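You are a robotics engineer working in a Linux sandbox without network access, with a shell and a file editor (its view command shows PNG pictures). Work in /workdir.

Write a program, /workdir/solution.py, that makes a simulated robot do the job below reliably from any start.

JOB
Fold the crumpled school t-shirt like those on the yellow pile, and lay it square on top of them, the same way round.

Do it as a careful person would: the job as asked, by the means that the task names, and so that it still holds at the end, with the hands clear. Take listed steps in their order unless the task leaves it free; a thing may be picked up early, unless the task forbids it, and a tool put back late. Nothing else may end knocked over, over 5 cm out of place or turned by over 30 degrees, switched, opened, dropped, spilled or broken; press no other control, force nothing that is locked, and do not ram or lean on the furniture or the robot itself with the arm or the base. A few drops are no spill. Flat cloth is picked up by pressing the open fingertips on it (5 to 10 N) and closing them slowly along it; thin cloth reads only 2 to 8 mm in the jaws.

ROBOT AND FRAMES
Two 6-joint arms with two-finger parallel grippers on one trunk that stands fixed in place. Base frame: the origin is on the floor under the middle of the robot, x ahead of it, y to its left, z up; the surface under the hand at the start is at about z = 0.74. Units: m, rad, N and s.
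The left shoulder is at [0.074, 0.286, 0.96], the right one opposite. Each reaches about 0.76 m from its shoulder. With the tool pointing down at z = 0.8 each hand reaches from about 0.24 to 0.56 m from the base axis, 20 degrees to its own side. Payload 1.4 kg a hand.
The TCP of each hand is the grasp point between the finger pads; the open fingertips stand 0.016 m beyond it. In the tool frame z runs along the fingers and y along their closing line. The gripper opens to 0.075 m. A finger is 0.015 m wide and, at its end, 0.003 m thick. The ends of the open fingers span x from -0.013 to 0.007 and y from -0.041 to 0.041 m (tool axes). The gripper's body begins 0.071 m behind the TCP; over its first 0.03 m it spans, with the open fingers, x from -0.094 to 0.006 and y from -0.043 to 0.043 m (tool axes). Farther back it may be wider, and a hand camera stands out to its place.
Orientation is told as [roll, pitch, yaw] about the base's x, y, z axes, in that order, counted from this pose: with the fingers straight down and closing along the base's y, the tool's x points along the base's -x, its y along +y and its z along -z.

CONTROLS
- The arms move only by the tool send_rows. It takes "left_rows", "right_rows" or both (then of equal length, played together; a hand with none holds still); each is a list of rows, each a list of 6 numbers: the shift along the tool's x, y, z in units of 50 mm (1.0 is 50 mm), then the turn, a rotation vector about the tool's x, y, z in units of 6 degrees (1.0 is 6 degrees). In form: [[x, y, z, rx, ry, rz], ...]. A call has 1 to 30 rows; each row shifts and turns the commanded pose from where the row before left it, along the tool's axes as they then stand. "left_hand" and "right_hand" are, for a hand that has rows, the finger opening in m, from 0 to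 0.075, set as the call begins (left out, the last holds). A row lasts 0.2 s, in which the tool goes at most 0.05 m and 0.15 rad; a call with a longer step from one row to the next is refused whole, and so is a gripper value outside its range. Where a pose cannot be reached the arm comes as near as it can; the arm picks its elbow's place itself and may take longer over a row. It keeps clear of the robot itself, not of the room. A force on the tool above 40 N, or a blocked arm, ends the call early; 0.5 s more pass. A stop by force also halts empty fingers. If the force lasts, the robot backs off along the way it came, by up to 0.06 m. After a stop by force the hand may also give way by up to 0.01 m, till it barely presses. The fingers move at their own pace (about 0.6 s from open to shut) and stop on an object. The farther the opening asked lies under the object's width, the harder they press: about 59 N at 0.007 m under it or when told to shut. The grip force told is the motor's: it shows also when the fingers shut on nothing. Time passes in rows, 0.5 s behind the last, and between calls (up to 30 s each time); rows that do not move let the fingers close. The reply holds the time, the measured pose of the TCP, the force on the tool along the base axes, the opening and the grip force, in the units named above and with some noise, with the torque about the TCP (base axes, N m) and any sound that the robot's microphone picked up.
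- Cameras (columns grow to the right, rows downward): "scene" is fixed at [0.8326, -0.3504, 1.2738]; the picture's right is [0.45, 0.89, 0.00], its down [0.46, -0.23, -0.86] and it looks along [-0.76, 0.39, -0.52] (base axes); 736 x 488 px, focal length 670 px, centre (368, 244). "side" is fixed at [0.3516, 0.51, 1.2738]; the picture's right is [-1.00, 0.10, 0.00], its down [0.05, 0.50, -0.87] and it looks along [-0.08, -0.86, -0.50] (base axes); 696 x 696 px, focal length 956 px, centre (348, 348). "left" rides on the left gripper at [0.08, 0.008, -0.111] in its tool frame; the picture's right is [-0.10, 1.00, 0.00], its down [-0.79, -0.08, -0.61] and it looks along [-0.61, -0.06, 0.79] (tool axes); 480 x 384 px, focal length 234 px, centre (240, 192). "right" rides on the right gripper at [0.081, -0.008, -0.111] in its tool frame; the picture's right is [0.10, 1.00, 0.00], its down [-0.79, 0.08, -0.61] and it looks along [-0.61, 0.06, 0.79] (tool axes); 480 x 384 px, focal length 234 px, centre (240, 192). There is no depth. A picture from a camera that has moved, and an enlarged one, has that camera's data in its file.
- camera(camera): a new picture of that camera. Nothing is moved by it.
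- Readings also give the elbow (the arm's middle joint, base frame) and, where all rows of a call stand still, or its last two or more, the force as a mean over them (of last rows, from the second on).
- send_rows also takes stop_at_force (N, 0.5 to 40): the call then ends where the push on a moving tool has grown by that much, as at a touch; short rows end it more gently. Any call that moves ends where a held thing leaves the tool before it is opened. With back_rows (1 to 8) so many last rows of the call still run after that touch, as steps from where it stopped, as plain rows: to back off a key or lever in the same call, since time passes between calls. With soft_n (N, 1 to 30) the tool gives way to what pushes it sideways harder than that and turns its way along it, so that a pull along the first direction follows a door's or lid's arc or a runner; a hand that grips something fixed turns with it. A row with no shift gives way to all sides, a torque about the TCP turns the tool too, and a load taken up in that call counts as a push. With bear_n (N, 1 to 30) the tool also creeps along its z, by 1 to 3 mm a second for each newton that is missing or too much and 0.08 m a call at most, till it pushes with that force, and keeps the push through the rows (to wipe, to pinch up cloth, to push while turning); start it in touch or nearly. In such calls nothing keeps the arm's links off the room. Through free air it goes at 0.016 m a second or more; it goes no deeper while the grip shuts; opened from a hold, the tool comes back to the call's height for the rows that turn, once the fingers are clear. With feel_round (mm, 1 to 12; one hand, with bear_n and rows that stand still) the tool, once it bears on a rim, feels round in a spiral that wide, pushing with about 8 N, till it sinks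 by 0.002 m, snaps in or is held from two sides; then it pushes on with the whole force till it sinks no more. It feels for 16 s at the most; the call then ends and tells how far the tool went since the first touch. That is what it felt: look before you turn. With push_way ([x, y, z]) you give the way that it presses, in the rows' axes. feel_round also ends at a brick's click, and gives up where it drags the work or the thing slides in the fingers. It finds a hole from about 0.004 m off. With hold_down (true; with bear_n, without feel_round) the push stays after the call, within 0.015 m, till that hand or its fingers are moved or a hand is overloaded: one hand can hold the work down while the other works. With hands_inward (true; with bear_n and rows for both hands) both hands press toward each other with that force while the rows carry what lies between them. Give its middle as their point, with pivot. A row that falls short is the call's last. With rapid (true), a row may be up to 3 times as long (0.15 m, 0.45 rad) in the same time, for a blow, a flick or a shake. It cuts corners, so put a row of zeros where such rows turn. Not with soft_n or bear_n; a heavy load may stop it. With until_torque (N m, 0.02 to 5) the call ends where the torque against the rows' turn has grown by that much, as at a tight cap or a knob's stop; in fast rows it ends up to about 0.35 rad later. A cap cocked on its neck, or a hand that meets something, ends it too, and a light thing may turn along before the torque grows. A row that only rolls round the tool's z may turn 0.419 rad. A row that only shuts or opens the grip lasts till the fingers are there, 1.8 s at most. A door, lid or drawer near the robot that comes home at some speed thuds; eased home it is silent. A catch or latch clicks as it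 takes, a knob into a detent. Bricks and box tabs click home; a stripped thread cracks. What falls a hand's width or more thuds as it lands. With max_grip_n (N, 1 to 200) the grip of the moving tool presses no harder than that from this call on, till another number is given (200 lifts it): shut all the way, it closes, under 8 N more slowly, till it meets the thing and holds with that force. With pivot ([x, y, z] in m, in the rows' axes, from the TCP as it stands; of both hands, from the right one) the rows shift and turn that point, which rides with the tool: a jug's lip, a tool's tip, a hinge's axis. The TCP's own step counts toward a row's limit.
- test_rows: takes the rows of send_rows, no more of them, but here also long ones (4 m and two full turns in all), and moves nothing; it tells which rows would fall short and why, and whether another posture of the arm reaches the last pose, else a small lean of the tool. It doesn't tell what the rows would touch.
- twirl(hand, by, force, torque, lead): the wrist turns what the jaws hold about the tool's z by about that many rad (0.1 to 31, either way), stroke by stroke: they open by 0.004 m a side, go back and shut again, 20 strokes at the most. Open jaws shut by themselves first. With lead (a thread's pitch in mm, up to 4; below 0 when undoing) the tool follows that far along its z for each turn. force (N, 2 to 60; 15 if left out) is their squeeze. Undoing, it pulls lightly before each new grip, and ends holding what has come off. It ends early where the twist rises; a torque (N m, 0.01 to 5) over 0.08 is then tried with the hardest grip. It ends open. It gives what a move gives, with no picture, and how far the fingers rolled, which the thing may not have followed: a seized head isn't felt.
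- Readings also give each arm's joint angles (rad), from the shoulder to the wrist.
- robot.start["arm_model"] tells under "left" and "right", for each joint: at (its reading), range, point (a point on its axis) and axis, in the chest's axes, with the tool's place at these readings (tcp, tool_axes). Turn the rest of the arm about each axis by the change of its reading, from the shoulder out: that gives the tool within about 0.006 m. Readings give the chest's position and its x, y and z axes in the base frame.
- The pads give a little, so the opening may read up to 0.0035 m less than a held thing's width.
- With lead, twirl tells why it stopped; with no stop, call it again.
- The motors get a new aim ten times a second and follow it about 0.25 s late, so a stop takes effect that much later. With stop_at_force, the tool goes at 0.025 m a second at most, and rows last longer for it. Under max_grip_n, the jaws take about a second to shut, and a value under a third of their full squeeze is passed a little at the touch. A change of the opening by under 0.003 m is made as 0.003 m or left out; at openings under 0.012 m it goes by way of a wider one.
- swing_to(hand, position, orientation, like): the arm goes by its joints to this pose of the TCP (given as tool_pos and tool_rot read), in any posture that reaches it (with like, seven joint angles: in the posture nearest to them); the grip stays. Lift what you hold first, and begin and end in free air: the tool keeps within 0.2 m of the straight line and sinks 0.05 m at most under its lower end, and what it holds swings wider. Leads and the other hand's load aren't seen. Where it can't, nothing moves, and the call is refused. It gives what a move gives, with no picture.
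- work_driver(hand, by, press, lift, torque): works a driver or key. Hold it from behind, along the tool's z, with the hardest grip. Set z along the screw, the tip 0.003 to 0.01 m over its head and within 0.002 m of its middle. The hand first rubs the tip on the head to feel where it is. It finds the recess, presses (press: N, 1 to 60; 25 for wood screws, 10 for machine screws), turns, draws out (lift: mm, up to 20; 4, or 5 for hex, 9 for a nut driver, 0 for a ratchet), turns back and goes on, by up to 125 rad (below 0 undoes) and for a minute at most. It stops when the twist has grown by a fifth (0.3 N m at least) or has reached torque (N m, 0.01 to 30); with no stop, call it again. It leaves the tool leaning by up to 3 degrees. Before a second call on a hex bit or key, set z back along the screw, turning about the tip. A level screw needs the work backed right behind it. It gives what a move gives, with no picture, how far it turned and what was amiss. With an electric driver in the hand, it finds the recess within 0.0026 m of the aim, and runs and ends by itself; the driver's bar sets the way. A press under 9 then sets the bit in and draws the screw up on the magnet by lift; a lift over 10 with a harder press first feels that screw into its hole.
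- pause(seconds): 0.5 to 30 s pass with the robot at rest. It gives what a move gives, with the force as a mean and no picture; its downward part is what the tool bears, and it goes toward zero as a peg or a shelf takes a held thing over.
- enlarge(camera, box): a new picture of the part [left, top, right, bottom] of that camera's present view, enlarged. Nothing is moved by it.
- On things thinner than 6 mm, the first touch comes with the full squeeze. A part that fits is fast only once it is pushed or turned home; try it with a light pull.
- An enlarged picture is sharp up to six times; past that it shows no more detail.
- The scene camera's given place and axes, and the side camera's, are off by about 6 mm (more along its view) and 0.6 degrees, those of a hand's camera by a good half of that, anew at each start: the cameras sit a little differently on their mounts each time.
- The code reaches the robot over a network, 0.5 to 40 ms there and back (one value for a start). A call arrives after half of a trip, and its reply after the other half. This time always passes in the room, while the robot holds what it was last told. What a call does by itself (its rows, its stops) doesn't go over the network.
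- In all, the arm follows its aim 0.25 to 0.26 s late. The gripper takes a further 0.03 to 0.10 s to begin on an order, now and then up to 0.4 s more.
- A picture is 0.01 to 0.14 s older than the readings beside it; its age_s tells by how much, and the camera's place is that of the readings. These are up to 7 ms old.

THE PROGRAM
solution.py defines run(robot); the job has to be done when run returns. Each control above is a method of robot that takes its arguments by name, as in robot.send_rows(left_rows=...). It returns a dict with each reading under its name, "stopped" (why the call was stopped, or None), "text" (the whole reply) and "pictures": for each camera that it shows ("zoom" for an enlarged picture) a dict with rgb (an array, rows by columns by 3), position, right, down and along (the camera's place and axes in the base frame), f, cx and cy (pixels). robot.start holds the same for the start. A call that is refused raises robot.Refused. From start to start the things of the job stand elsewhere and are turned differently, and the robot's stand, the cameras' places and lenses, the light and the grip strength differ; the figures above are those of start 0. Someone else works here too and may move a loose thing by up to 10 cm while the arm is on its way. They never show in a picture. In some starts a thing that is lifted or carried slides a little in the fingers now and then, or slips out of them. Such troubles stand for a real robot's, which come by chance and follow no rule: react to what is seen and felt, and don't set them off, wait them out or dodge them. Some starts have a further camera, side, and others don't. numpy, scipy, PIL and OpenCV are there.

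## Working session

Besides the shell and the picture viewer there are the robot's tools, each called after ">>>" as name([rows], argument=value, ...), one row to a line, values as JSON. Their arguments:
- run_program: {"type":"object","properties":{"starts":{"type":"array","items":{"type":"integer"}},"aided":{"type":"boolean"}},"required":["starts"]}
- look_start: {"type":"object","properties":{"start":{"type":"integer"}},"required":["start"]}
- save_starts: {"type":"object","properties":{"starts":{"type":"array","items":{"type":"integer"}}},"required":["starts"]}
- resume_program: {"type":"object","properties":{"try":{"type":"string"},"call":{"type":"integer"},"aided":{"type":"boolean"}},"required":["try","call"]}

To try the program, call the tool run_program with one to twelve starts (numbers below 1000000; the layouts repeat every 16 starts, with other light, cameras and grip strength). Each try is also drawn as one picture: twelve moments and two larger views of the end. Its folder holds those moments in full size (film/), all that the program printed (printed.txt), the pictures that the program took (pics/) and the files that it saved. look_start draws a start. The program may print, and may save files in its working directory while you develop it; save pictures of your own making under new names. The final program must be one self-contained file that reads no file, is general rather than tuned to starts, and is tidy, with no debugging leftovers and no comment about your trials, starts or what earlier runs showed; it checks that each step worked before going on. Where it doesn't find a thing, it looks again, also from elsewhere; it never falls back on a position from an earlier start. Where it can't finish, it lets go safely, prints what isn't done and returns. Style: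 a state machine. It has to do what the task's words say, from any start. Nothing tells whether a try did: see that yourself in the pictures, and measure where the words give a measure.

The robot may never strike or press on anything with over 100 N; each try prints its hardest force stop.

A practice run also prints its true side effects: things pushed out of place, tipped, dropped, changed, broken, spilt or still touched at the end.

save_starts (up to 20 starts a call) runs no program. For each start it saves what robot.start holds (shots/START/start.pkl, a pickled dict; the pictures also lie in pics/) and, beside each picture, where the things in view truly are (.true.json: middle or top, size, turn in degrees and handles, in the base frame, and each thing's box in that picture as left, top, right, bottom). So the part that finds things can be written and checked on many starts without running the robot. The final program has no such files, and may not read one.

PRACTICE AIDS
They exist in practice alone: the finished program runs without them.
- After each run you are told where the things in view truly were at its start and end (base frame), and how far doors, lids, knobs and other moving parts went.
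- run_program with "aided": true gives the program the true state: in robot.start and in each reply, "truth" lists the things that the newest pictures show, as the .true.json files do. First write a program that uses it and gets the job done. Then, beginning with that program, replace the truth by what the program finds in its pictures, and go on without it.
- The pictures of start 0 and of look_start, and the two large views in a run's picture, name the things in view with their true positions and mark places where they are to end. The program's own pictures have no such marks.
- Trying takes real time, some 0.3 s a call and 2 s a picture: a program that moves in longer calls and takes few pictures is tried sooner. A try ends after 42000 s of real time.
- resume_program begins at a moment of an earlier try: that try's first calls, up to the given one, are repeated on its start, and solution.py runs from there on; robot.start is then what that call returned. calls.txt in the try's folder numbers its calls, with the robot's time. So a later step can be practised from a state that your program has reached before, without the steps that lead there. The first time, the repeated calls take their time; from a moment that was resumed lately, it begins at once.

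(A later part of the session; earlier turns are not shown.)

View /tmp/g0.png

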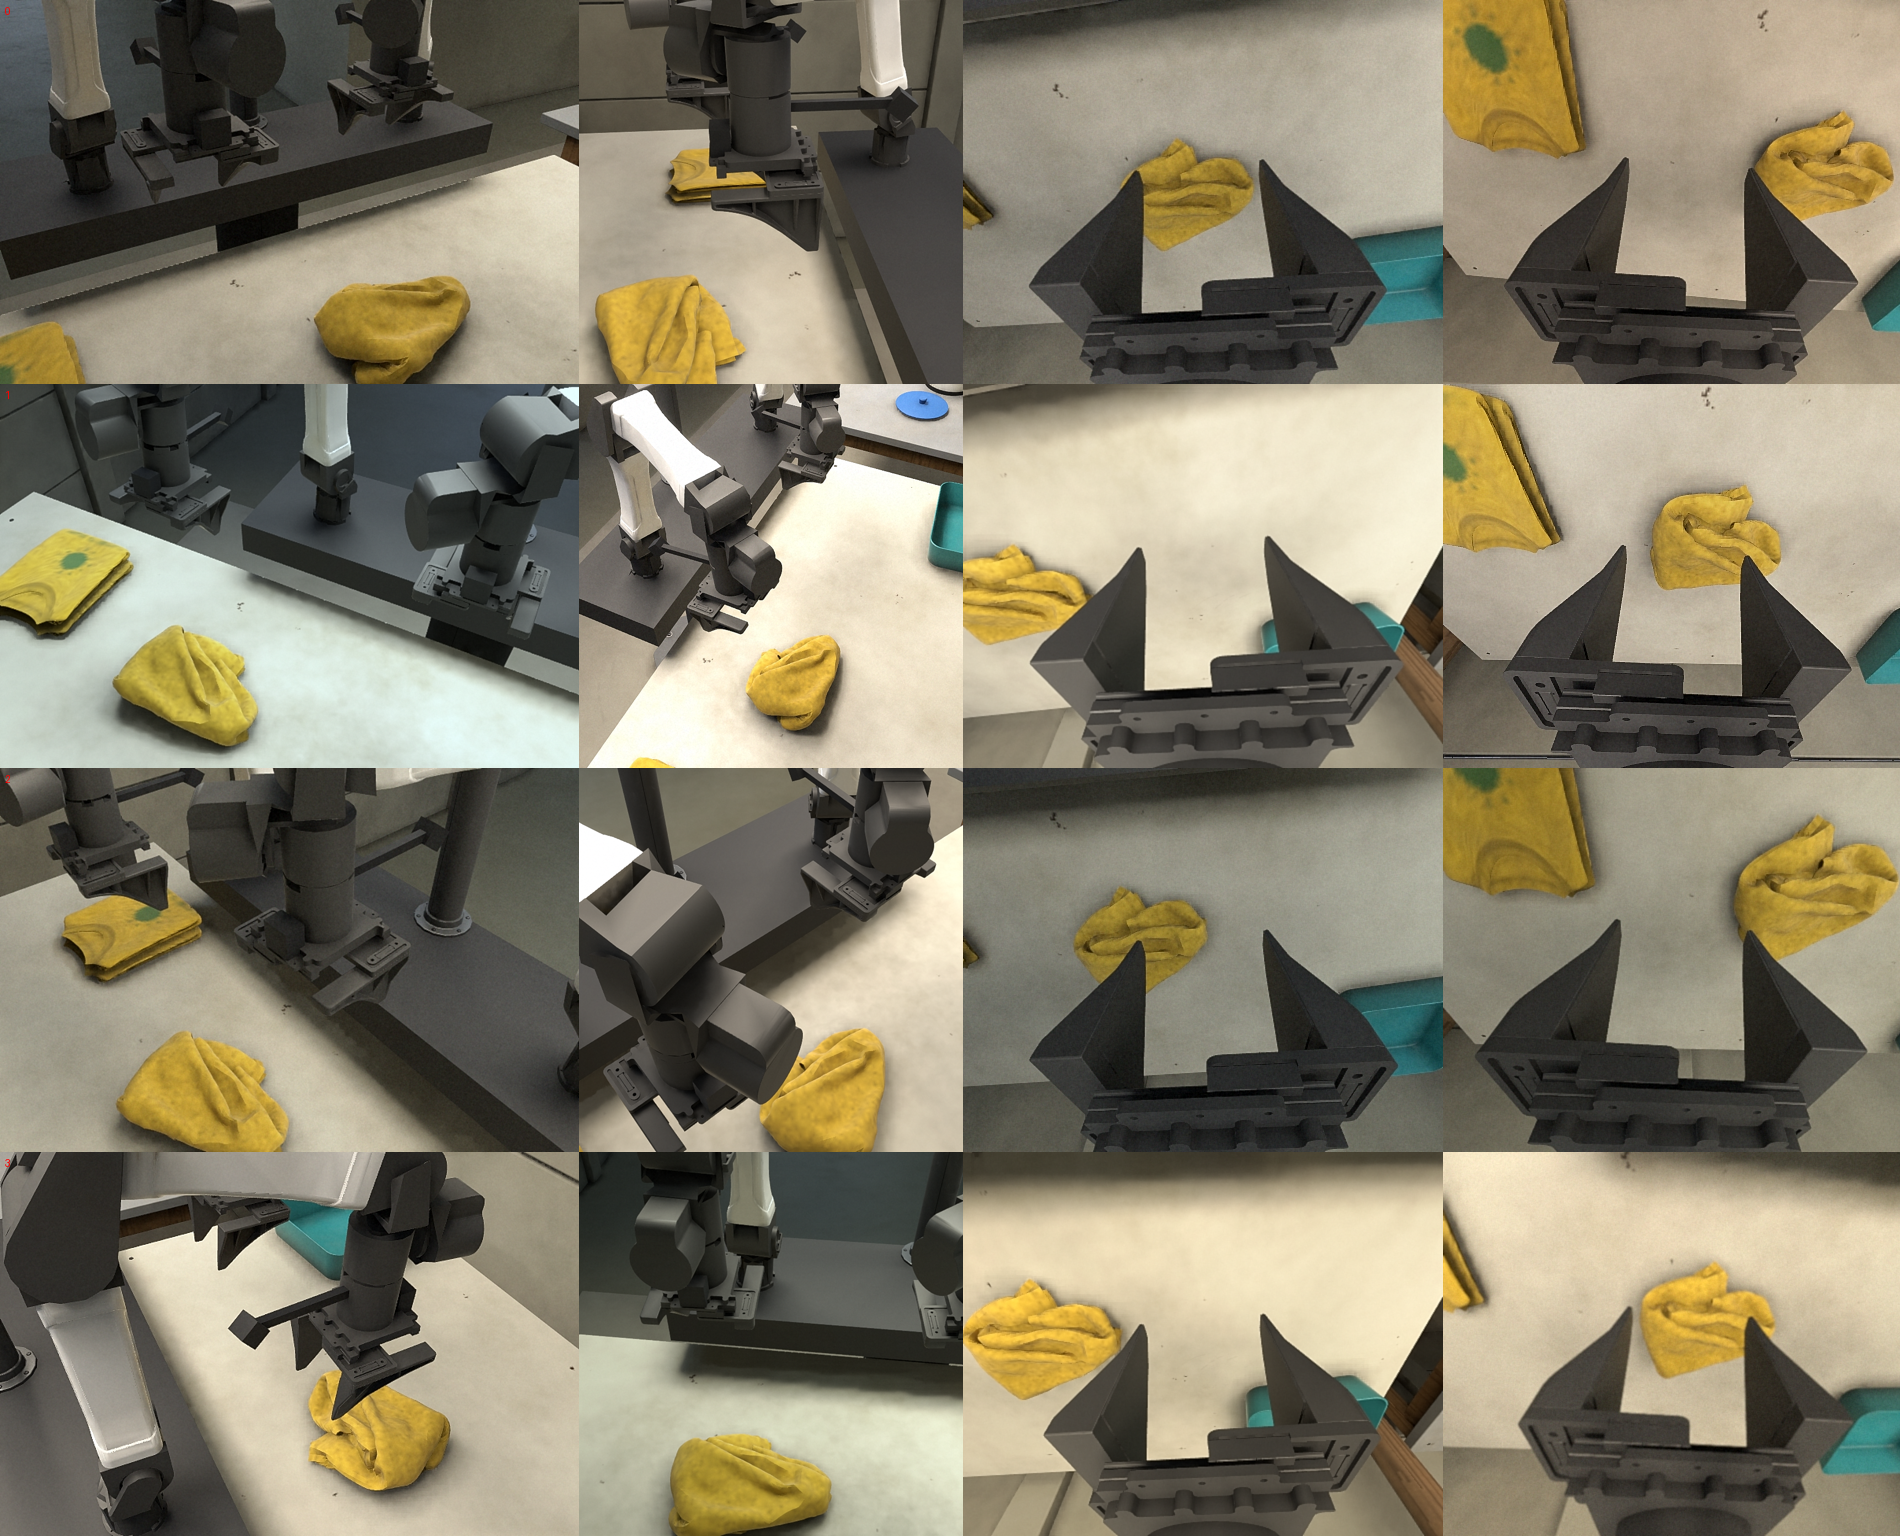

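View /tmp/g1.png

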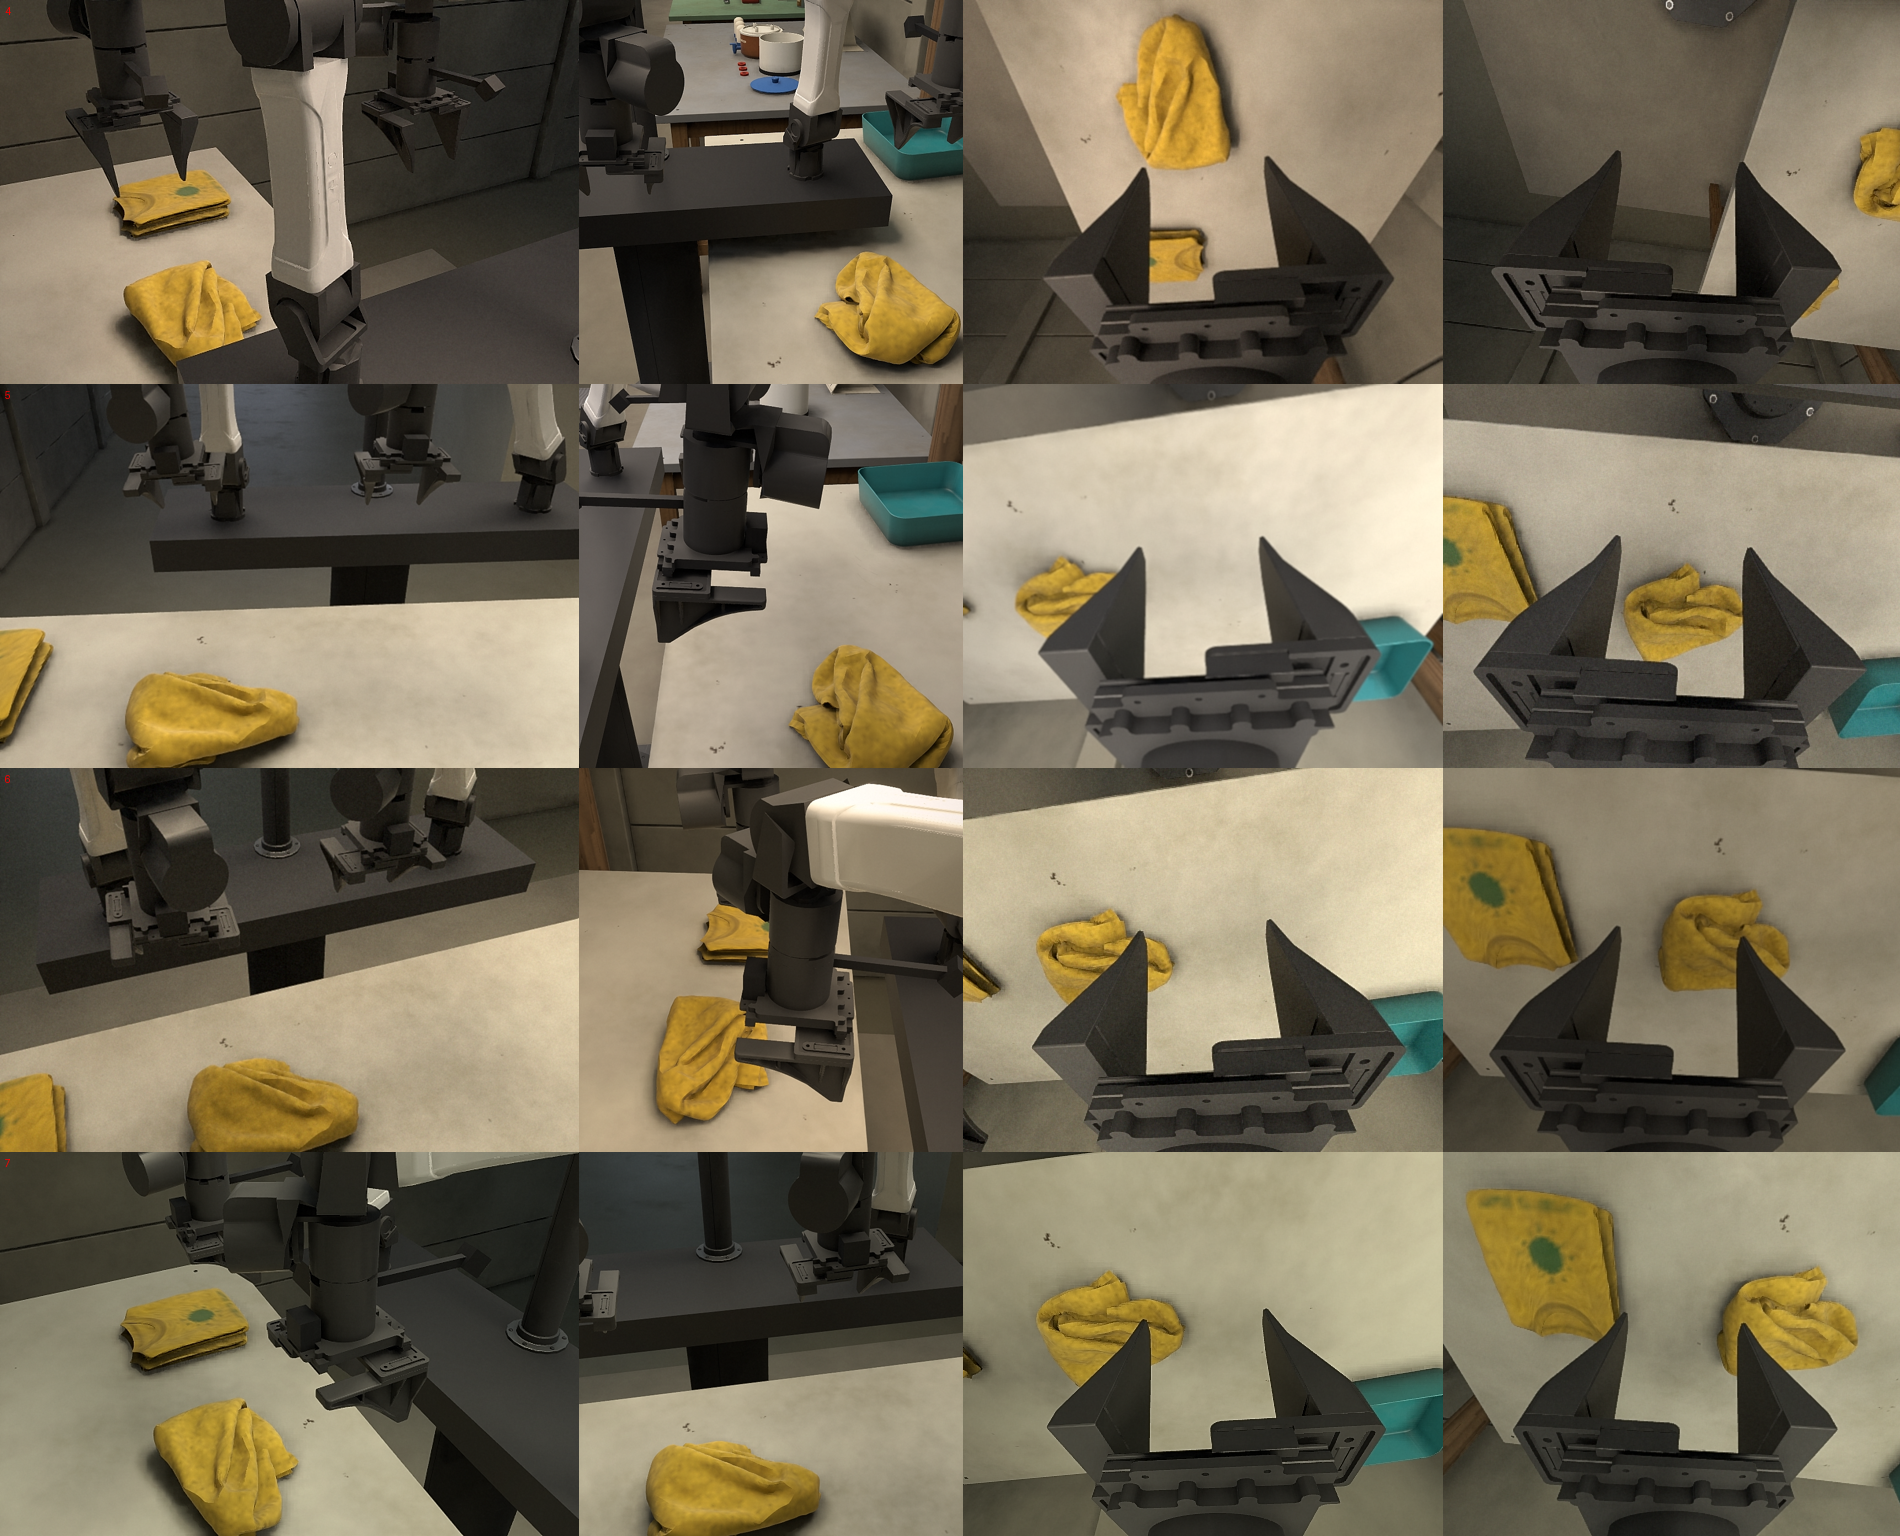

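View /tmp/g2.png

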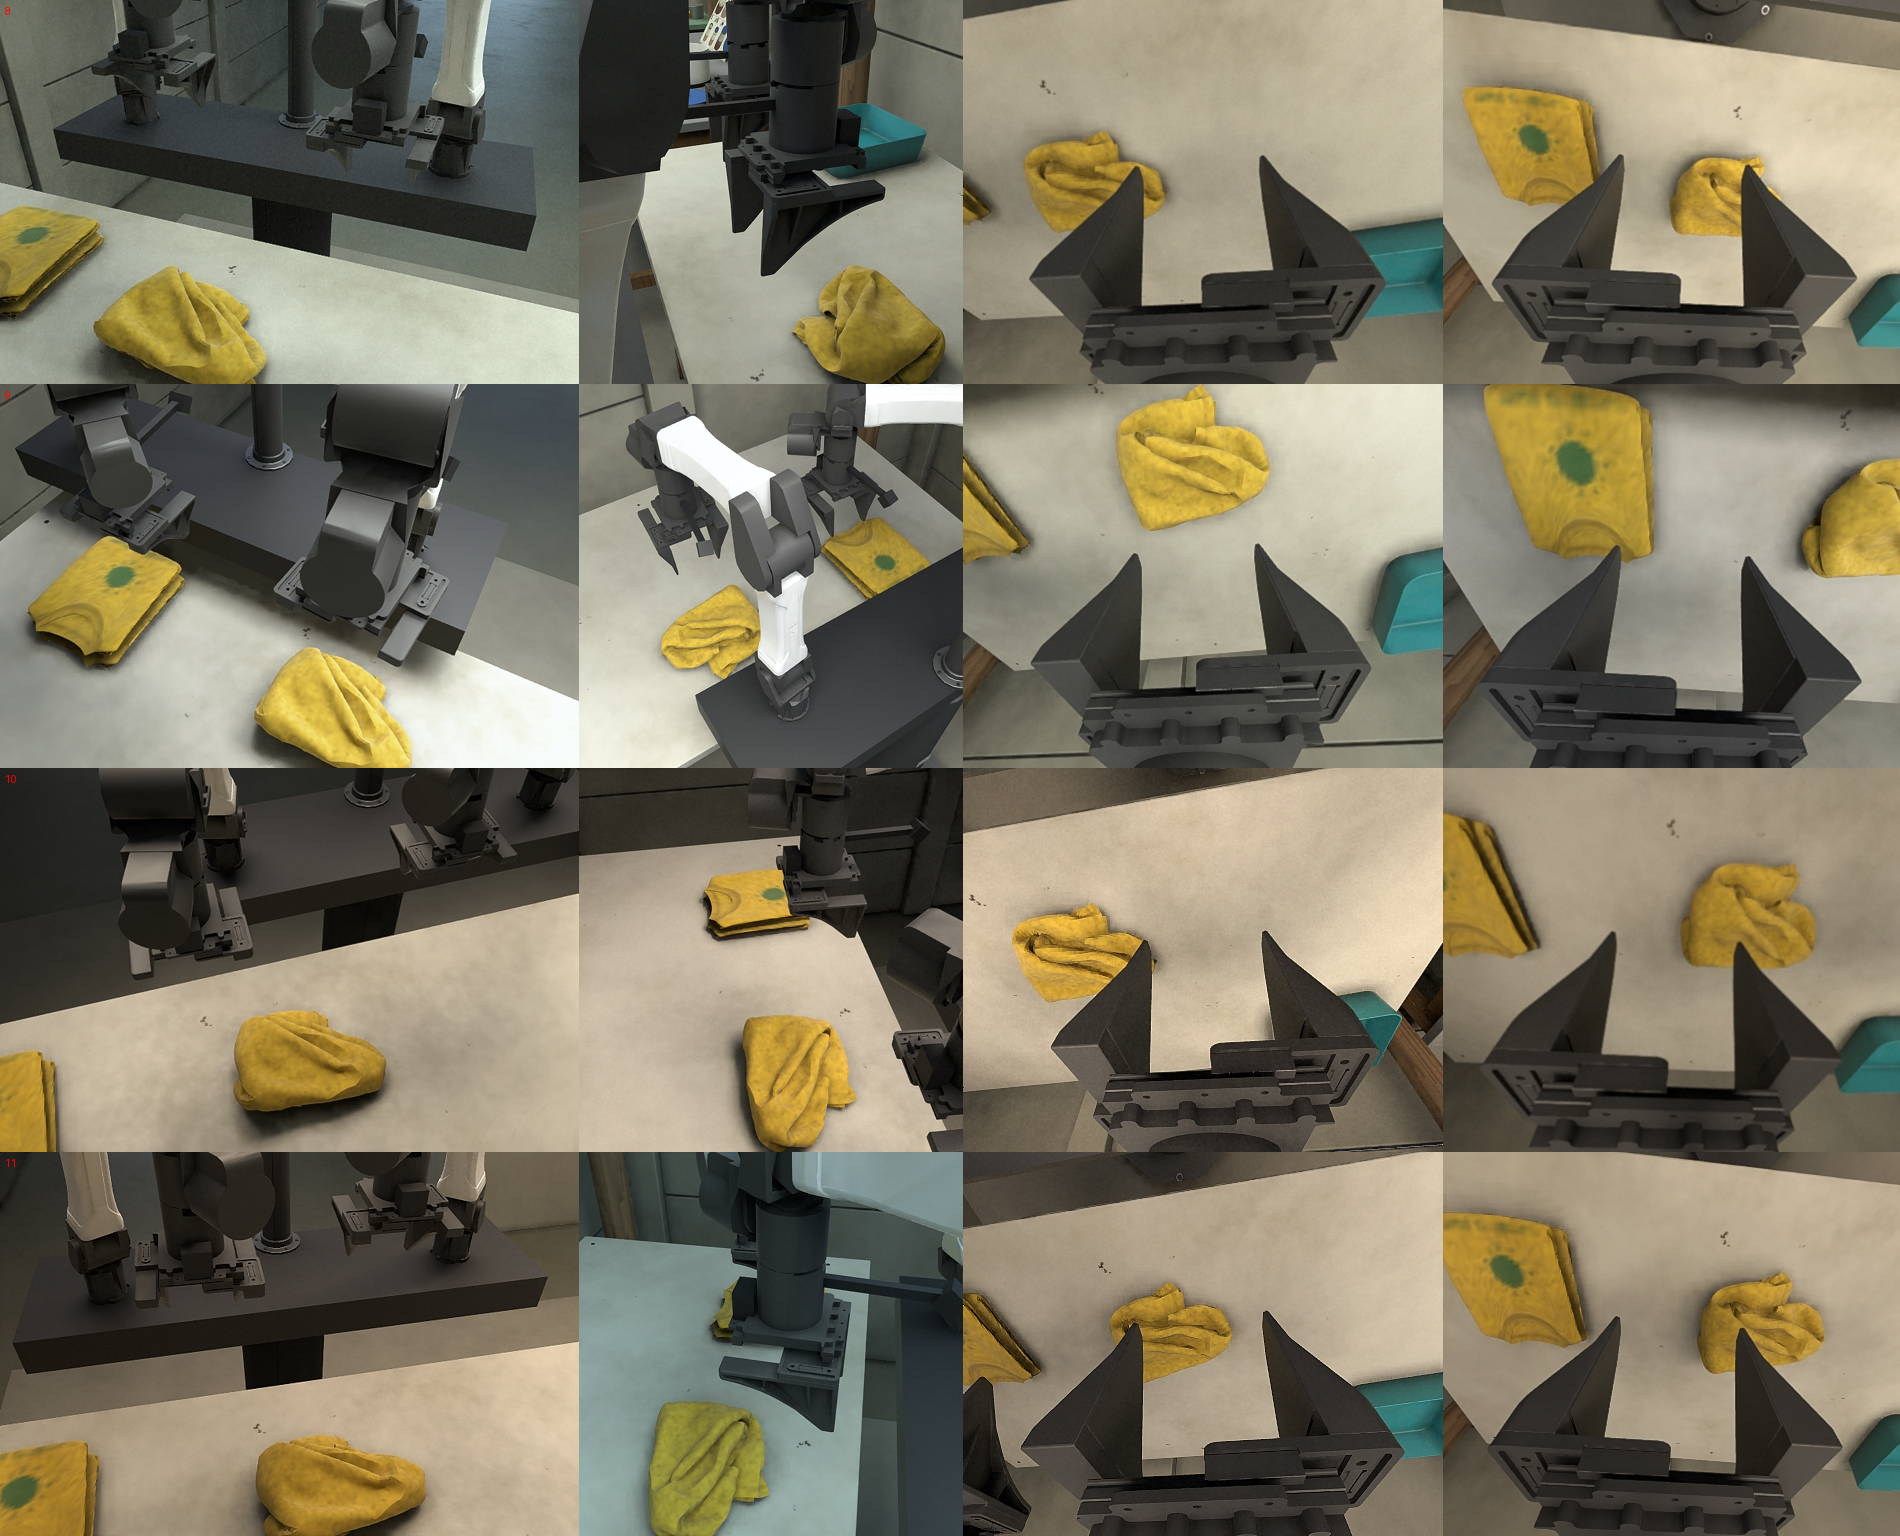

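View /tmp/g3.png

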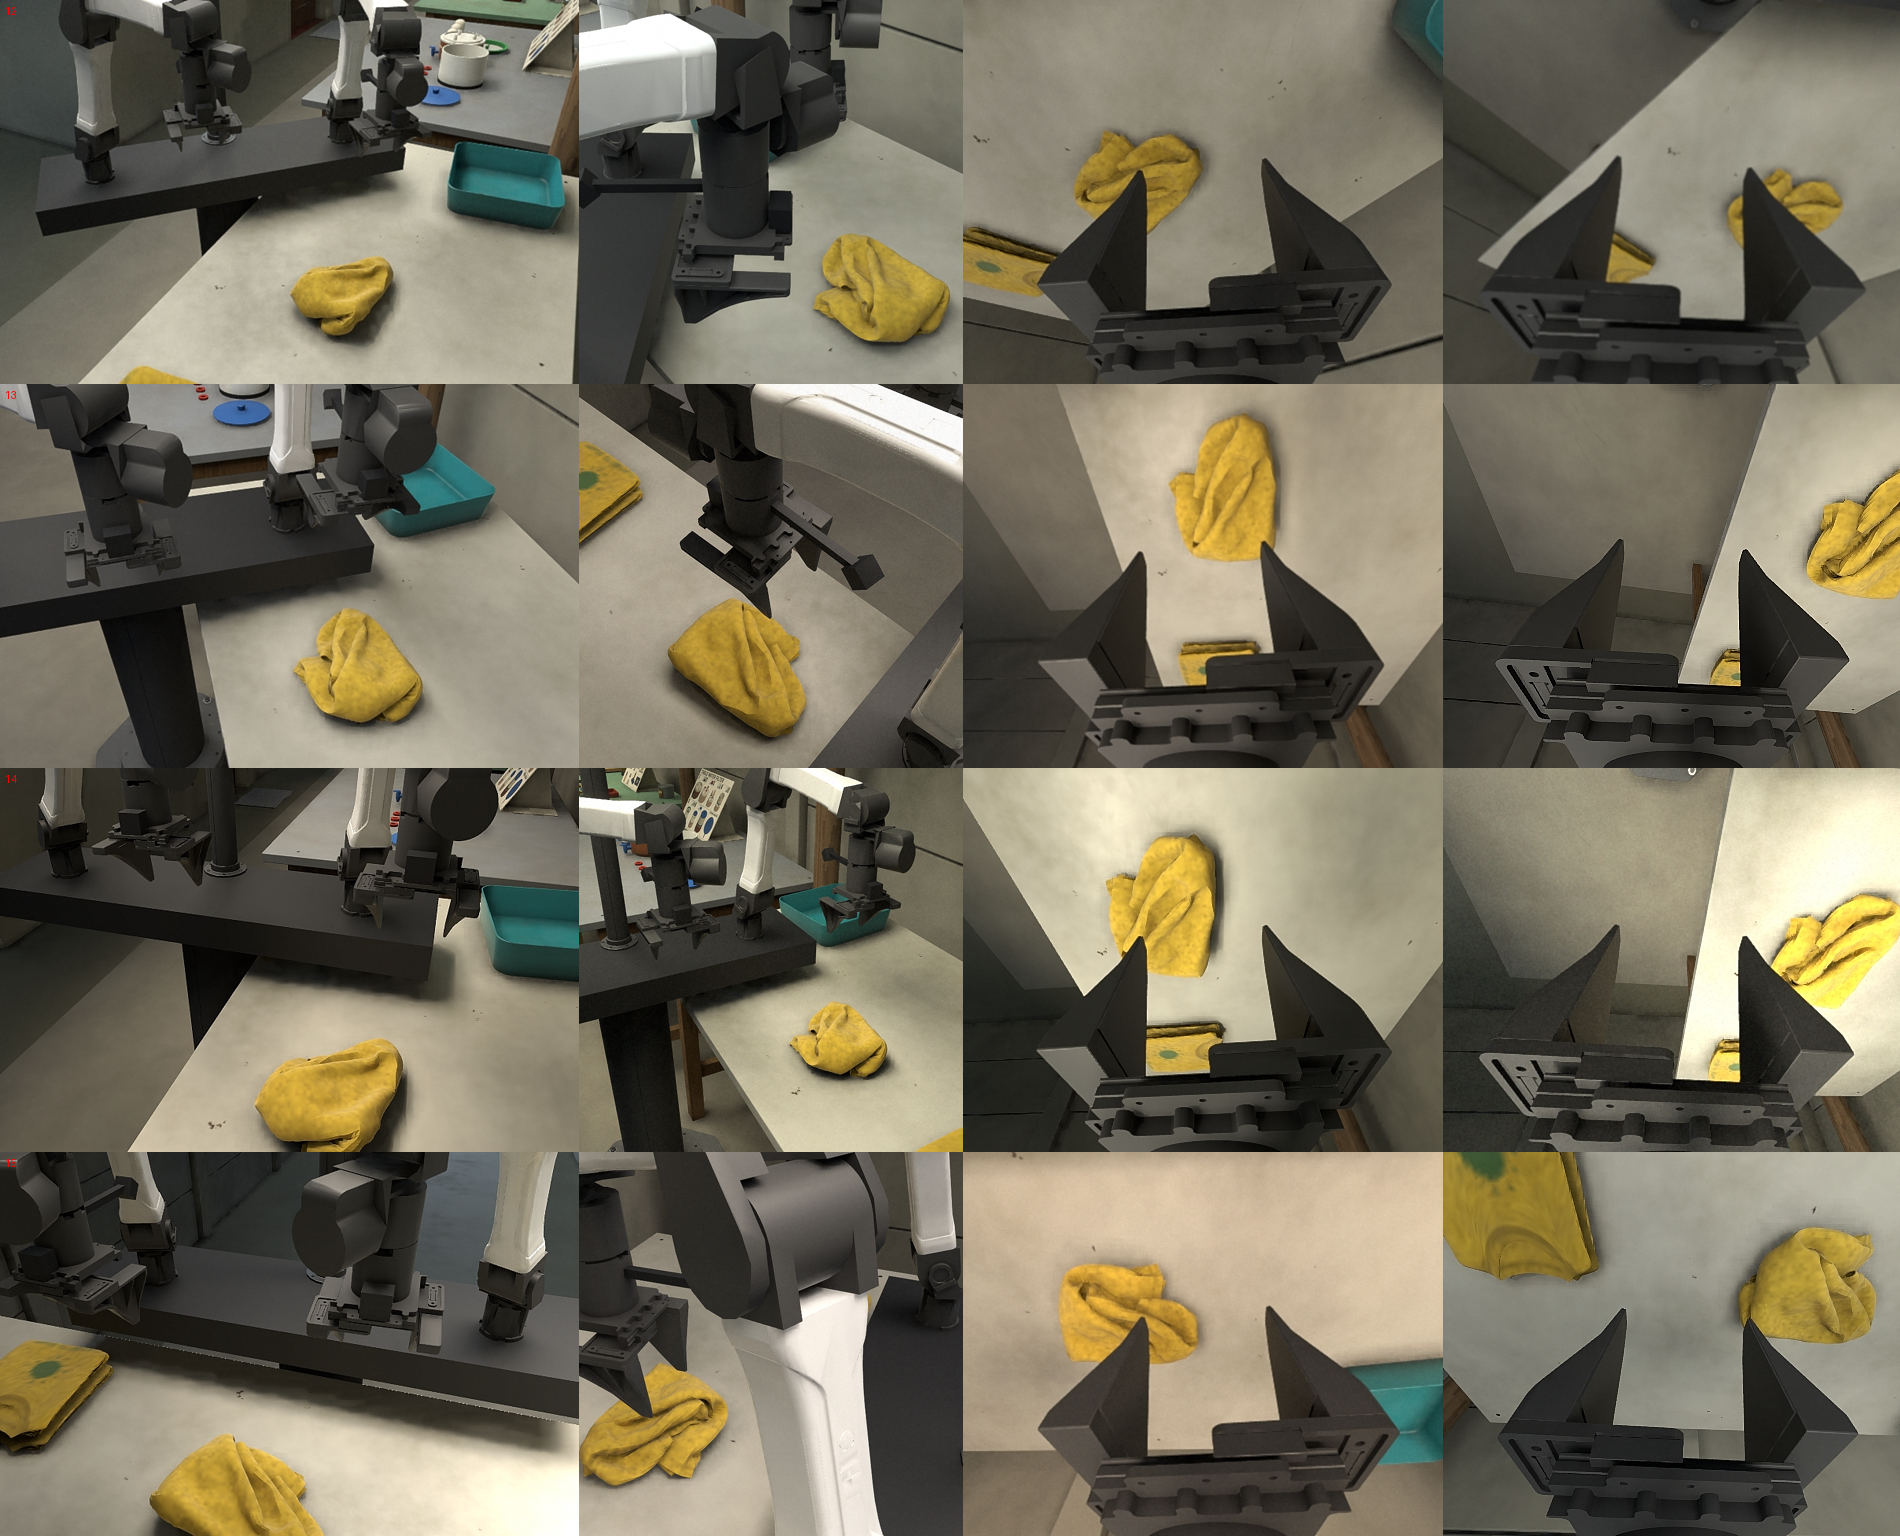

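```bash
mkdir -p /workdir/dev; cd /workdir; cat > solution.py <<'E'
import time, os, sys, pickle
import numpy as np
def run(robot):
    print(os.getcwd(), os.listdir('.'), os.path.exists('/workdir/dev'), sys.version, os.cpu_count())
    print([a for a in dir(robot) if not a.startswith('_')])
    print(robot.start.get('truth'))
    t=time.time()
    r=robot.send_rows(left_rows=[[0,0,-0.5,0,0,0]]*4,right_rows=[[0,0,-0.5,0,0,0]]*4)
    print(time.time()-t, r['text'], list(r), list(r['pictures']))
    t=time.time()
    r=robot.send_rows(left_rows=[[0,0,0,0,0,0]]*4,right_rows=[[0,0,0,0,0,0]]*4)
    print(time.time()-t, r['text'])
    t=time.time()
    r=robot.camera(camera='left')
    print(time.time()-t, r['text'], list(r))
    t=time.time()
    r=robot.test_rows(left_rows=[[-10,0,0,0,0,0]])
    print(time.time()-t, r['text'], list(r))
    t=time.time()
    r=robot.pause(seconds=2)
    print(time.time()-t, r['text'], list(r))
    t=time.time()
    r=robot.enlarge(camera='left',box=[120,96,360,288])
    print(time.time()-t, r['text'], {k:(v.shape if hasattr(v,'shape') else v) for k,v in r['pictures']['zoom'].items()})
E
```

```text
(no output)
```

>>> run_program(starts=[4,12,13,14], aided=true)

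```text
start 4: the program ran to its end; ended at 5 s after 6 calls; force stops 0; side effects: none; picture: runs/003_start4/film.png
truly, at the start (base frame, m): yellow school t-shirt middle [0.343, 0.374, 0.77], its own corners (two of the hem, then the upper outer ends) [[0.332, 0.339, 0.741], [0.274, 0.347, 0.742], [0.312, 0.329, 0.763], [0.343, 0.408, 0.741]], the middle of its top edge [0.279, 0.406, 0.743], 21% lying open
truly, at the end (base frame, m): yellow school t-shirt middle [0.343, 0.374, 0.77], its own corners (two of the hem, then the upper outer ends) [[0.332, 0.339, 0.741], [0.274, 0.347, 0.742], [0.312, 0.329, 0.763], [0.343, 0.408, 0.741]], the middle of its top edge [0.279, 0.406, 0.743], 21% lying open
ft_mean force: [-1.85, -0.9, -1.24]
left_torque: [0.03, 0.01, -0.02]
left_width: 0.0751
left_finger_force: 0.1
left_joint angles: [-0.4, 0.099, 0.0, 1.508, 1.532, 1.571, -0.396]
left_elbow: [0.1019, 0.3179, 1.223]
right_tool_pos: [0.2762, 0.0224, 0.9959]
right_tool_rot: [0.031, -0.019, 0.002]
right_force: [-1.9, -4.2, -1.5]
right_mean force: [-2.49, -2.72, -1.85]
right_torque: [0.11, -0.13, 0.04]
right_width: 0.0751
right_finger_force: 0.1
right_joint angles: [0.888, 0.553, 0.0, 1.049, 1.503, 1.566, 0.887]
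right_elbow: [0.1599, -0.1769, 1.185]
left joints allow a turn about the tool's z of: [1.745, -2.618]
right joints allow a turn about the tool's z of: [1.047, 0.0]
chest position: [0.0001, -0.0, 0.9599]
chest axes: [[1.0, 0.0, 0.0], [0.0, 1.0, 0.0], [0.0, 0.0, 1.0]]
0.8565387725830078 taken ['stopped', 'text', 'taken', 'truth', 'pictures']
0.31209540367126465 left hand would fall short: row 1 (row 1: joint 4 at its end (1 is at the shoulder); short by 0.48 m and 0.0 rad; no clear posture reaches the last pose from here) ['stopped', 'text', 'left hand would fall short', 'truth', 'pictures']
5.239110946655273 time: 4.7
left_tool_pos: [0.2865, 0.4141, 1.0334]
left_tool_rot: [0.002, -0.002, 0.003]
left_force: [-1.8, -1.4, -0.4]
left_mean force: [-1.52, -0.61, -1.08]
left_torque: [-0.01, -0.03, 0.0]
left_width: 0.0751
left_finger_force: 0.0
left_joint angles: [-0.4, 0.099, 0.0, 1.508, 1.532, 1.571, -0.396]
left_elbow: [0.1029, 0.318, 1.2228]
right_tool_pos: [0.2762, 0.0224, 0.9959]
right_tool_rot: [0.031, -0.019, 0.002]
right_force: [-2.4, -2.4, -3.2]
right_mean force: [-1.96, -2.53, -1.63]
right_torque: [0.1, -0.12, -0.04]
right_width: 0.0751
right_finger_force: 0.0
right_joint angles: [0.888, 0.553, 0.0, 1.049, 1.503, 1.566, 0.887]
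right_elbow: [0.1599, -0.1769, 1.185]
chest position: [0.0001, -0.0, 0.9599]
chest axes: [[1.0, 0.0, 0.0], [0.0, 1.0, 0.0], [0.0, 0.0, 1.0]] ['stopped', 'text', 'time', 'left_tool_pos', 'left_tool_rot', 'left_force', 'left_mean force', 'left_torque', 'left_width', 'left_finger_force', 'left_joint angles', 'left_elbow', 'right_tool_pos', 'right_tool_rot', 'right_force', 'right_mean force', 'right_torque', 'right_width', 'right_finger_force', 'right_joint angles', 'right_elbow', 'chest position', 'chest axes', 'truth', 'pictures']
0.9767842292785645 2.00 times; it has an f, cx and cy of its own {'position': (3,), 'right': (3,), 'down': (3,), 'along': (3,), 'f': 467.2, 'cx': 240.0, 'cy': 192.0, 'age_s': 0.024, 'rgb': (384, 480, 3)}

start 12: the program ran to its end; ended at 5 s after 6 calls; force stops 0; side effects: none; picture: runs/003_start12/film.png
truly, at the start (base frame, m): yellow school t-shirt middle [0.502, 0.113, 0.77], its own corners (two of the hem, then the upper outer ends) [[0.465, 0.109, 0.742], [0.449, 0.165, 0.742], [0.448, 0.124, 0.763], [0.533, 0.128, 0.741]], the middle of its top edge [0.505, 0.185, 0.743], 21% lying open
truly, at the end (base frame, m): yellow school t-shirt middle [0.502, 0.113, 0.77], its own corners (two of the hem, then the upper outer ends) [[0.465, 0.109, 0.742], [0.449, 0.165, 0.742], [0.448, 0.124, 0.763], [0.533, 0.128, 0.741]], the middle of its top edge [0.505, 0.185, 0.743], 21% lying open
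2]
left_mean force: [-2.13, 0.28, -1.23]
left_torque: [0.02, -0.01, 0.01]
left_width: 0.075
left_finger_force: 0.2
left_joint angles: [0.148, 0.218, 0.0, 1.48, 1.443, 1.574, 0.147]
left_elbow: [0.1359, 0.2891, 1.2182]
right_tool_pos: [0.2587, -0.0885, 1.0303]
right_tool_rot: [0.009, -0.003, 0.003]
right_force: [-0.8, -1.0, -0.5]
right_mean force: [-1.1, -0.95, -0.62]
right_torque: [0.01, 0.0, -0.02]
right_width: 0.075
right_finger_force: 0.2
right_joint angles: [0.716, 0.202, 0.0, 1.4, 1.531, 1.566, 0.712]
right_elbow: [0.1151, -0.2519, 1.2191]
left joints allow a turn about the tool's z of: [2.269, -1.92]
right joints allow a turn about the tool's z of: [1.222, -0.524]
chest position: [0.0001, -0.0001, 0.9599]
chest axes: [[1.0, 0.0, 0.0], [0.0, 1.0, 0.0], [0.0, 0.0, 1.0]]
0.9896552562713623 taken ['stopped', 'text', 'taken', 'truth', 'pictures']
0.3079214096069336 left hand would fall short: row 1 (row 1: joint 4 at its end (1 is at the shoulder); short by 0.44 m and 0.0 rad; no clear posture reaches the last pose from here) ['stopped', 'text', 'left hand would fall short', 'truth', 'pictures']
5.459949970245361 time: 4.7
left_tool_pos: [0.3403, 0.252, 1.0061]
left_tool_rot: [0.004, -0.002, -0.002]
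left_force: [-1.3, 0.7, -1.1]
left_mean force: [-1.91, 0.5, -1.02]
left_torque: [0.03, -0.01, 0.0]
left_width: 0.075
left_finger_force: 0.0
left_joint angles: [0.148, 0.218, 0.0, 1.48, 1.443, 1.574, 0.147]
left_elbow: [0.1359, 0.2891, 1.2182]
right_tool_pos: [0.2587, -0.0884, 1.0303]
right_tool_rot: [0.009, -0.003, 0.003]
right_force: [0.2, -0.3, -1.2]
right_mean force: [-0.79, -0.74, -0.67]
right_torque: [0.0, -0.01, 0.01]
right_width: 0.075
right_finger_force: 0.0
right_joint angles: [0.716, 0.202, 0.0, 1.4, 1.531, 1.566, 0.712]
right_elbow: [0.1151, -0.2519, 1.2191]
chest position: [0.0001, -0.0001, 0.9599]
chest axes: [[1.0, 0.0, 0.0], [0.0, 1.0, 0.0], [0.0, 0.0, 1.0]] ['stopped', 'text', 'time', 'left_tool_pos', 'left_tool_rot', 'left_force', 'left_mean force', 'left_torque', 'left_width', 'left_finger_force', 'left_joint angles', 'left_elbow', 'right_tool_pos', 'right_tool_rot', 'right_force', 'right_mean force', 'right_torque', 'right_width', 'right_finger_force', 'right_joint angles', 'right_elbow', 'chest position', 'chest axes', 'truth', 'pictures']
1.0353314876556396 2.00 times; it has an f, cx and cy of its own {'position': (3,), 'right': (3,), 'down': (3,), 'along': (3,), 'f': 467.2, 'cx': 240.0, 'cy': 192.0, 'age_s': 0.036, 'rgb': (384, 480, 3)}

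start 13: the program ran to its end; ended at 5 s after 6 calls; force stops 0; side effects: none; picture: runs/003_start13/film.png
truly, at the start (base frame, m): yellow school t-shirt middle [0.356, 0.339, 0.77], its own corners (two of the hem, then the upper outer ends) [[0.339, 0.307, 0.741], [0.283, 0.325, 0.742], [0.317, 0.301, 0.763], [0.361, 0.373, 0.741]], the middle of its top edge [0.299, 0.383, 0.743], 20% lying open
truly, at the end (base frame, m): yellow school t-shirt middle [0.356, 0.339, 0.77], its own corners (two of the hem, then the upper outer ends) [[0.339, 0.307, 0.741], [0.283, 0.325, 0.742], [0.317, 0.301, 0.763], [0.361, 0.373, 0.741]], the middle of its top edge [0.299, 0.383, 0.743], 20% lying open
.1, -1.1]
left_mean force: [-1.84, 0.02, -1.28]
left_torque: [-0.02, 0.01, -0.01]
left_width: 0.0752
left_finger_force: 0.1
left_joint angles: [-0.042, 0.007, 0.0, 1.6, 1.531, 1.566, -0.047]
left_elbow: [0.0819, 0.301, 1.224]
right_tool_pos: [0.2736, 0.0152, 0.9961]
right_tool_rot: [0.002, -0.005, 0.0]
right_force: [-1.4, 0.2, -0.6]
right_mean force: [-0.44, -0.33, -0.23]
right_torque: [-0.01, 0.0, 0.0]
right_width: 0.0752
right_finger_force: 0.0
right_joint angles: [0.887, 0.555, 0.0, 1.049, 1.534, 1.574, 0.887]
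right_elbow: [0.16, -0.1769, 1.184]
left joints allow a turn about the tool's z of: [1.396, -1.571]
right joints allow a turn about the tool's z of: [1.047, 0.0]
chest position: [-0.0001, -0.0, 0.9601]
chest axes: [[1.0, 0.0, 0.0], [0.0, 1.0, 0.0], [0.0, 0.0, 1.0]]
0.9584605693817139 taken ['stopped', 'text', 'taken', 'truth', 'pictures']
0.36846137046813965 left hand would fall short: row 1 (row 1: joint 4 at its end (1 is at the shoulder); short by 0.46 m and 0.0 rad; no clear posture reaches the last pose from here) ['stopped', 'text', 'left hand would fall short', 'truth', 'pictures']
5.400156497955322 time: 4.8
left_tool_pos: [0.2855, 0.3106, 1.0342]
left_tool_rot: [-0.005, -0.003, -0.005]
left_force: [-2.2, 0.7, -1.2]
left_mean force: [-1.45, 0.06, -0.93]
left_torque: [0.01, -0.01, 0.02]
left_width: 0.0752
left_finger_force: 0.1
left_joint angles: [-0.042, 0.007, 0.0, 1.6, 1.531, 1.566, -0.047]
left_elbow: [0.0819, 0.301, 1.224]
right_tool_pos: [0.2736, 0.0152, 0.9961]
right_tool_rot: [0.002, -0.005, 0.0]
right_force: [-0.1, -0.5, 0.4]
right_mean force: [-0.09, -0.2, -0.01]
right_torque: [0.02, 0.02, -0.02]
right_width: 0.0752
right_finger_force: 0.1
right_joint angles: [0.887, 0.555, 0.0, 1.049, 1.534, 1.574, 0.887]
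right_elbow: [0.16, -0.1769, 1.184]
chest position: [-0.0001, -0.0, 0.9601]
chest axes: [[1.0, 0.0, 0.0], [0.0, 1.0, 0.0], [0.0, 0.0, 1.0]] ['stopped', 'text', 'time', 'left_tool_pos', 'left_tool_rot', 'left_force', 'left_mean force', 'left_torque', 'left_width', 'left_finger_force', 'left_joint angles', 'left_elbow', 'right_tool_pos', 'right_tool_rot', 'right_force', 'right_mean force', 'right_torque', 'right_width', 'right_finger_force', 'right_joint angles', 'right_elbow', 'chest position', 'chest axes', 'truth', 'pictures']
0.9610934257507324 2.00 times; it has an f, cx and cy of its own {'position': (3,), 'right': (3,), 'down': (3,), 'along': (3,), 'f': 467.2, 'cx': 240.0, 'cy': 192.0, 'age_s': 0.015, 'rgb': (384, 480, 3)}

start 14: the program ran to its end; ended at 5 s after 6 calls; force stops 0; side effects: none; picture: runs/003_start14/film.png
truly, at the start (base frame, m): yellow school t-shirt middle [0.43, 0.334, 0.77], its own corners (two of the hem, then the upper outer ends) [[0.405, 0.307, 0.741], [0.356, 0.339, 0.742], [0.383, 0.307, 0.763], [0.444, 0.365, 0.741]], the middle of its top edge [0.386, 0.39, 0.743], 21% lying open
truly, at the end (base frame, m): yellow school t-shirt middle [0.43, 0.334, 0.77], its own corners (two of the hem, then the upper outer ends) [[0.405, 0.307, 0.741], [0.356, 0.339, 0.742], [0.383, 0.307, 0.763], [0.444, 0.365, 0.741]], the middle of its top edge [0.386, 0.39, 0.743], 21% lying open
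, -1.5]
left_mean force: [-1.83, -0.62, -0.9]
left_torque: [-0.02, -0.03, 0.01]
left_width: 0.075
left_finger_force: 0.0
left_joint angles: [-0.312, 0.197, 0.0, 1.511, 1.429, 1.574, -0.304]
left_elbow: [0.128, 0.3219, 1.219]
right_tool_pos: [0.2688, 0.0426, 0.9814]
right_tool_rot: [0.0, 0.002, 0.002]
right_force: [0.0, 0.2, -0.9]
right_mean force: [0.0, 0.07, -0.75]
right_torque: [0.02, -0.01, 0.05]
right_width: 0.075
right_finger_force: 0.2
right_joint angles: [0.934, 0.648, 0.0, 0.96, 1.536, 1.569, 0.932]
right_elbow: [0.1659, -0.1559, 1.1711]
left joints allow a turn about the tool's z of: [1.745, -2.443]
right joints allow a turn about the tool's z of: [1.047, 0.0]
chest position: [-0.0001, 0.0001, 0.9599]
chest axes: [[1.0, 0.0, 0.0], [0.0, 1.0, 0.0], [0.0, 0.0, 1.0]]
0.9249372482299805 taken ['stopped', 'text', 'taken', 'truth', 'pictures']
0.28749680519104004 left hand would fall short: row 1 (row 1: joint 4 at its end (1 is at the shoulder); short by 0.429 m and 0.0 rad; no clear posture reaches the last pose from here) ['stopped', 'text', 'left hand would fall short', 'truth', 'pictures']
5.890272855758667 time: 5.2
left_tool_pos: [0.3237, 0.3995, 1.0041]
left_tool_rot: [0.003, -0.002, 0.009]
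left_force: [-1.6, 0.2, -1.2]
left_mean force: [-1.5, -0.58, -0.82]
left_torque: [-0.01, 0.0, -0.01]
left_width: 0.075
left_finger_force: 0.2
left_joint angles: [-0.312, 0.197, 0.0, 1.511, 1.429, 1.574, -0.304]
left_elbow: [0.128, 0.3219, 1.219]
right_tool_pos: [0.2688, 0.0427, 0.9815]
right_tool_rot: [0.0, 0.002, 0.002]
right_force: [-0.9, 0.5, -0.7]
right_mean force: [0.19, 0.01, -0.65]
right_torque: [0.01, -0.02, 0.01]
right_width: 0.075
right_finger_force: 0.0
right_joint angles: [0.934, 0.648, 0.0, 0.96, 1.536, 1.569, 0.932]
right_elbow: [0.1659, -0.1559, 1.1711]
chest position: [-0.0001, 0.0001, 0.9599]
chest axes: [[1.0, 0.0, 0.0], [0.0, 1.0, 0.0], [0.0, 0.0, 1.0]] ['stopped', 'text', 'time', 'left_tool_pos', 'left_tool_rot', 'left_force', 'left_mean force', 'left_torque', 'left_width', 'left_finger_force', 'left_joint angles', 'left_elbow', 'right_tool_pos', 'right_tool_rot', 'right_force', 'right_mean force', 'right_torque', 'right_width', 'right_finger_force', 'right_joint angles', 'right_elbow', 'chest position', 'chest axes', 'truth', 'pictures']
1.2955639362335205 2.00 times; it has an f, cx and cy of its own {'position': (3,), 'right': (3,), 'down': (3,), 'along': (3,), 'f': 467.2, 'cx': 240.0, 'cy': 192.0, 'age_s': 0.039, 'rgb': (384, 480, 3)}
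```

```bash
cd /workdir; ls -R runs/003_start4 | head -50; head -c 2500 runs/003_start4/printed.txt; cat runs/003_start4/calls.txt
```

```text
runs/003_start4:
calls.txt
film
film.png
pics
printed.txt
solution.py

runs/003_start4/film:
00_0s.png
01_0s.png
02_0s.png
03_0s.png
04_0s.png
05_0s.png
06_5s.png
07_5s.png
08_5s.png
09_5s.png
10_5s.png
11_5s.png

runs/003_start4/pics:
000_left.json
000_left.png
000_right.json
000_right.png
000_scene.json
000_scene.png
000_side.json
000_side.png
003_left.json
003_left.png
006_zoom.json
006_zoom.png
/workdir/runs/003_start4 ['.link', 'solution.py', 'printed.txt', 'pics'] True 3.13.15 (main, Aug  5 2026, 12:25:43) [GCC 15.3.0] 2
['Refused', 'start']
[{'name': 'yellow school t-shirt', 'centre': [0.343, 0.374, 0.77], 'corners': [[0.314, 0.269, 0.742], [0.423, 0.315, 0.775], [0.4, 0.456, 0.79], [0.218, 0.402, 0.758]], 'top_z': 0.818, 'own_corners': [[0.332, 0.339, 0.741], [0.274, 0.347, 0.742], [0.312, 0.329, 0.763], [0.343, 0.408, 0.741]], 'lies_open': 0.21, 'neck': [0.279, 0.406, 0.743]}]
2.0911710262298584 time: 0.8
left_tool_pos: [0.2864, 0.414, 1.0333]
left_tool_rot: [0.002, -0.002, 0.003]
left_force: [-2.0, -1.1, -1.9]
left_torque: [0.03, -0.01, -0.02]
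left_width: 0.0751
left_finger_force: 0.1
left_joint angles: [-0.4, 0.099, 0.0, 1.508, 1.532, 1.571, -0.396]
left_elbow: [0.1019, 0.3179, 1.223]
left hand out of reach, approached as far as the arm can: row 1 (row 1: joint 4 at its end (1 is at the shoulder); short by 0.019 m and 0.0 rad)
right_tool_pos: [0.2761, 0.0223, 0.9958]
right_tool_rot: [0.031, -0.019, 0.002]
right_force: [-3.4, -3.6, -1.4]
right_torque: [0.15, -0.14, 0.0]
right_width: 0.0751
right_finger_force: 0.0
right_joint angles: [0.888, 0.553, 0.0, 1.049, 1.503, 1.566, 0.887]
right_elbow: [0.1599, -0.1769, 1.185]
right hand out of reach, approached as far as the arm can: row 1 (row 1: joint 4 at its end (1 is at the shoulder); short by 0.008 m and 0.0 rad)
left joints allow a turn about the tool's z of: [1.745, -2.618]
right joints allow a turn about the tool's z of: [1.047, 0.0]
chest position: [0.0001, -0.0, 0.9599]
chest axes: [[1.0, 0.0, 0.0], [0.0, 1.0, 0.0], [0.0, 0.0, 1.0]] ['stopped', 'text', 'time', 'left_tool_pos', 'left_tool_rot', 'left_force', 'left_torque', 'left_width', 'left_finger_force', 'left_joint angles', 'left_elbow', 'left hand out of reach, approached as far as the arm can', 'right_tool_pos', 'right_tool_rot', 'right_force', 'right_torque', 'right_width', 'right_finger_force', 'right_joint angles', 'right_elbow', 'right hand out of reach, approached as far as the arm can', "left joints allow a turn about the tool's z of", "right joints allow a turn about the tool's z of", 'chest position', 'chest axes', 'truth', 'pictures'] []
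2.9643428325653076 time: 2.1
left_tool_pos: [0.2864, 0.4141, 1.0333]
left_tool_rot: [0.002, -0.002, 0.003]
left_force: [-1.4, 0.1, -1.9]
left_mean force: [-1.85, -0.9, -1.24]
left_torque: [0.03, 0.01, -0.02]
left_width: 0.0751
left_finger_force: 0.1
left_joint angles: [-0.4, 0.099, 0.0, 1.501 0.8 s send_rows
2 2.1 s send_rows
3 2.1 s camera
4 2.2 s test_rows
5 4.7 s pause
6 4.7 s enlarge
```

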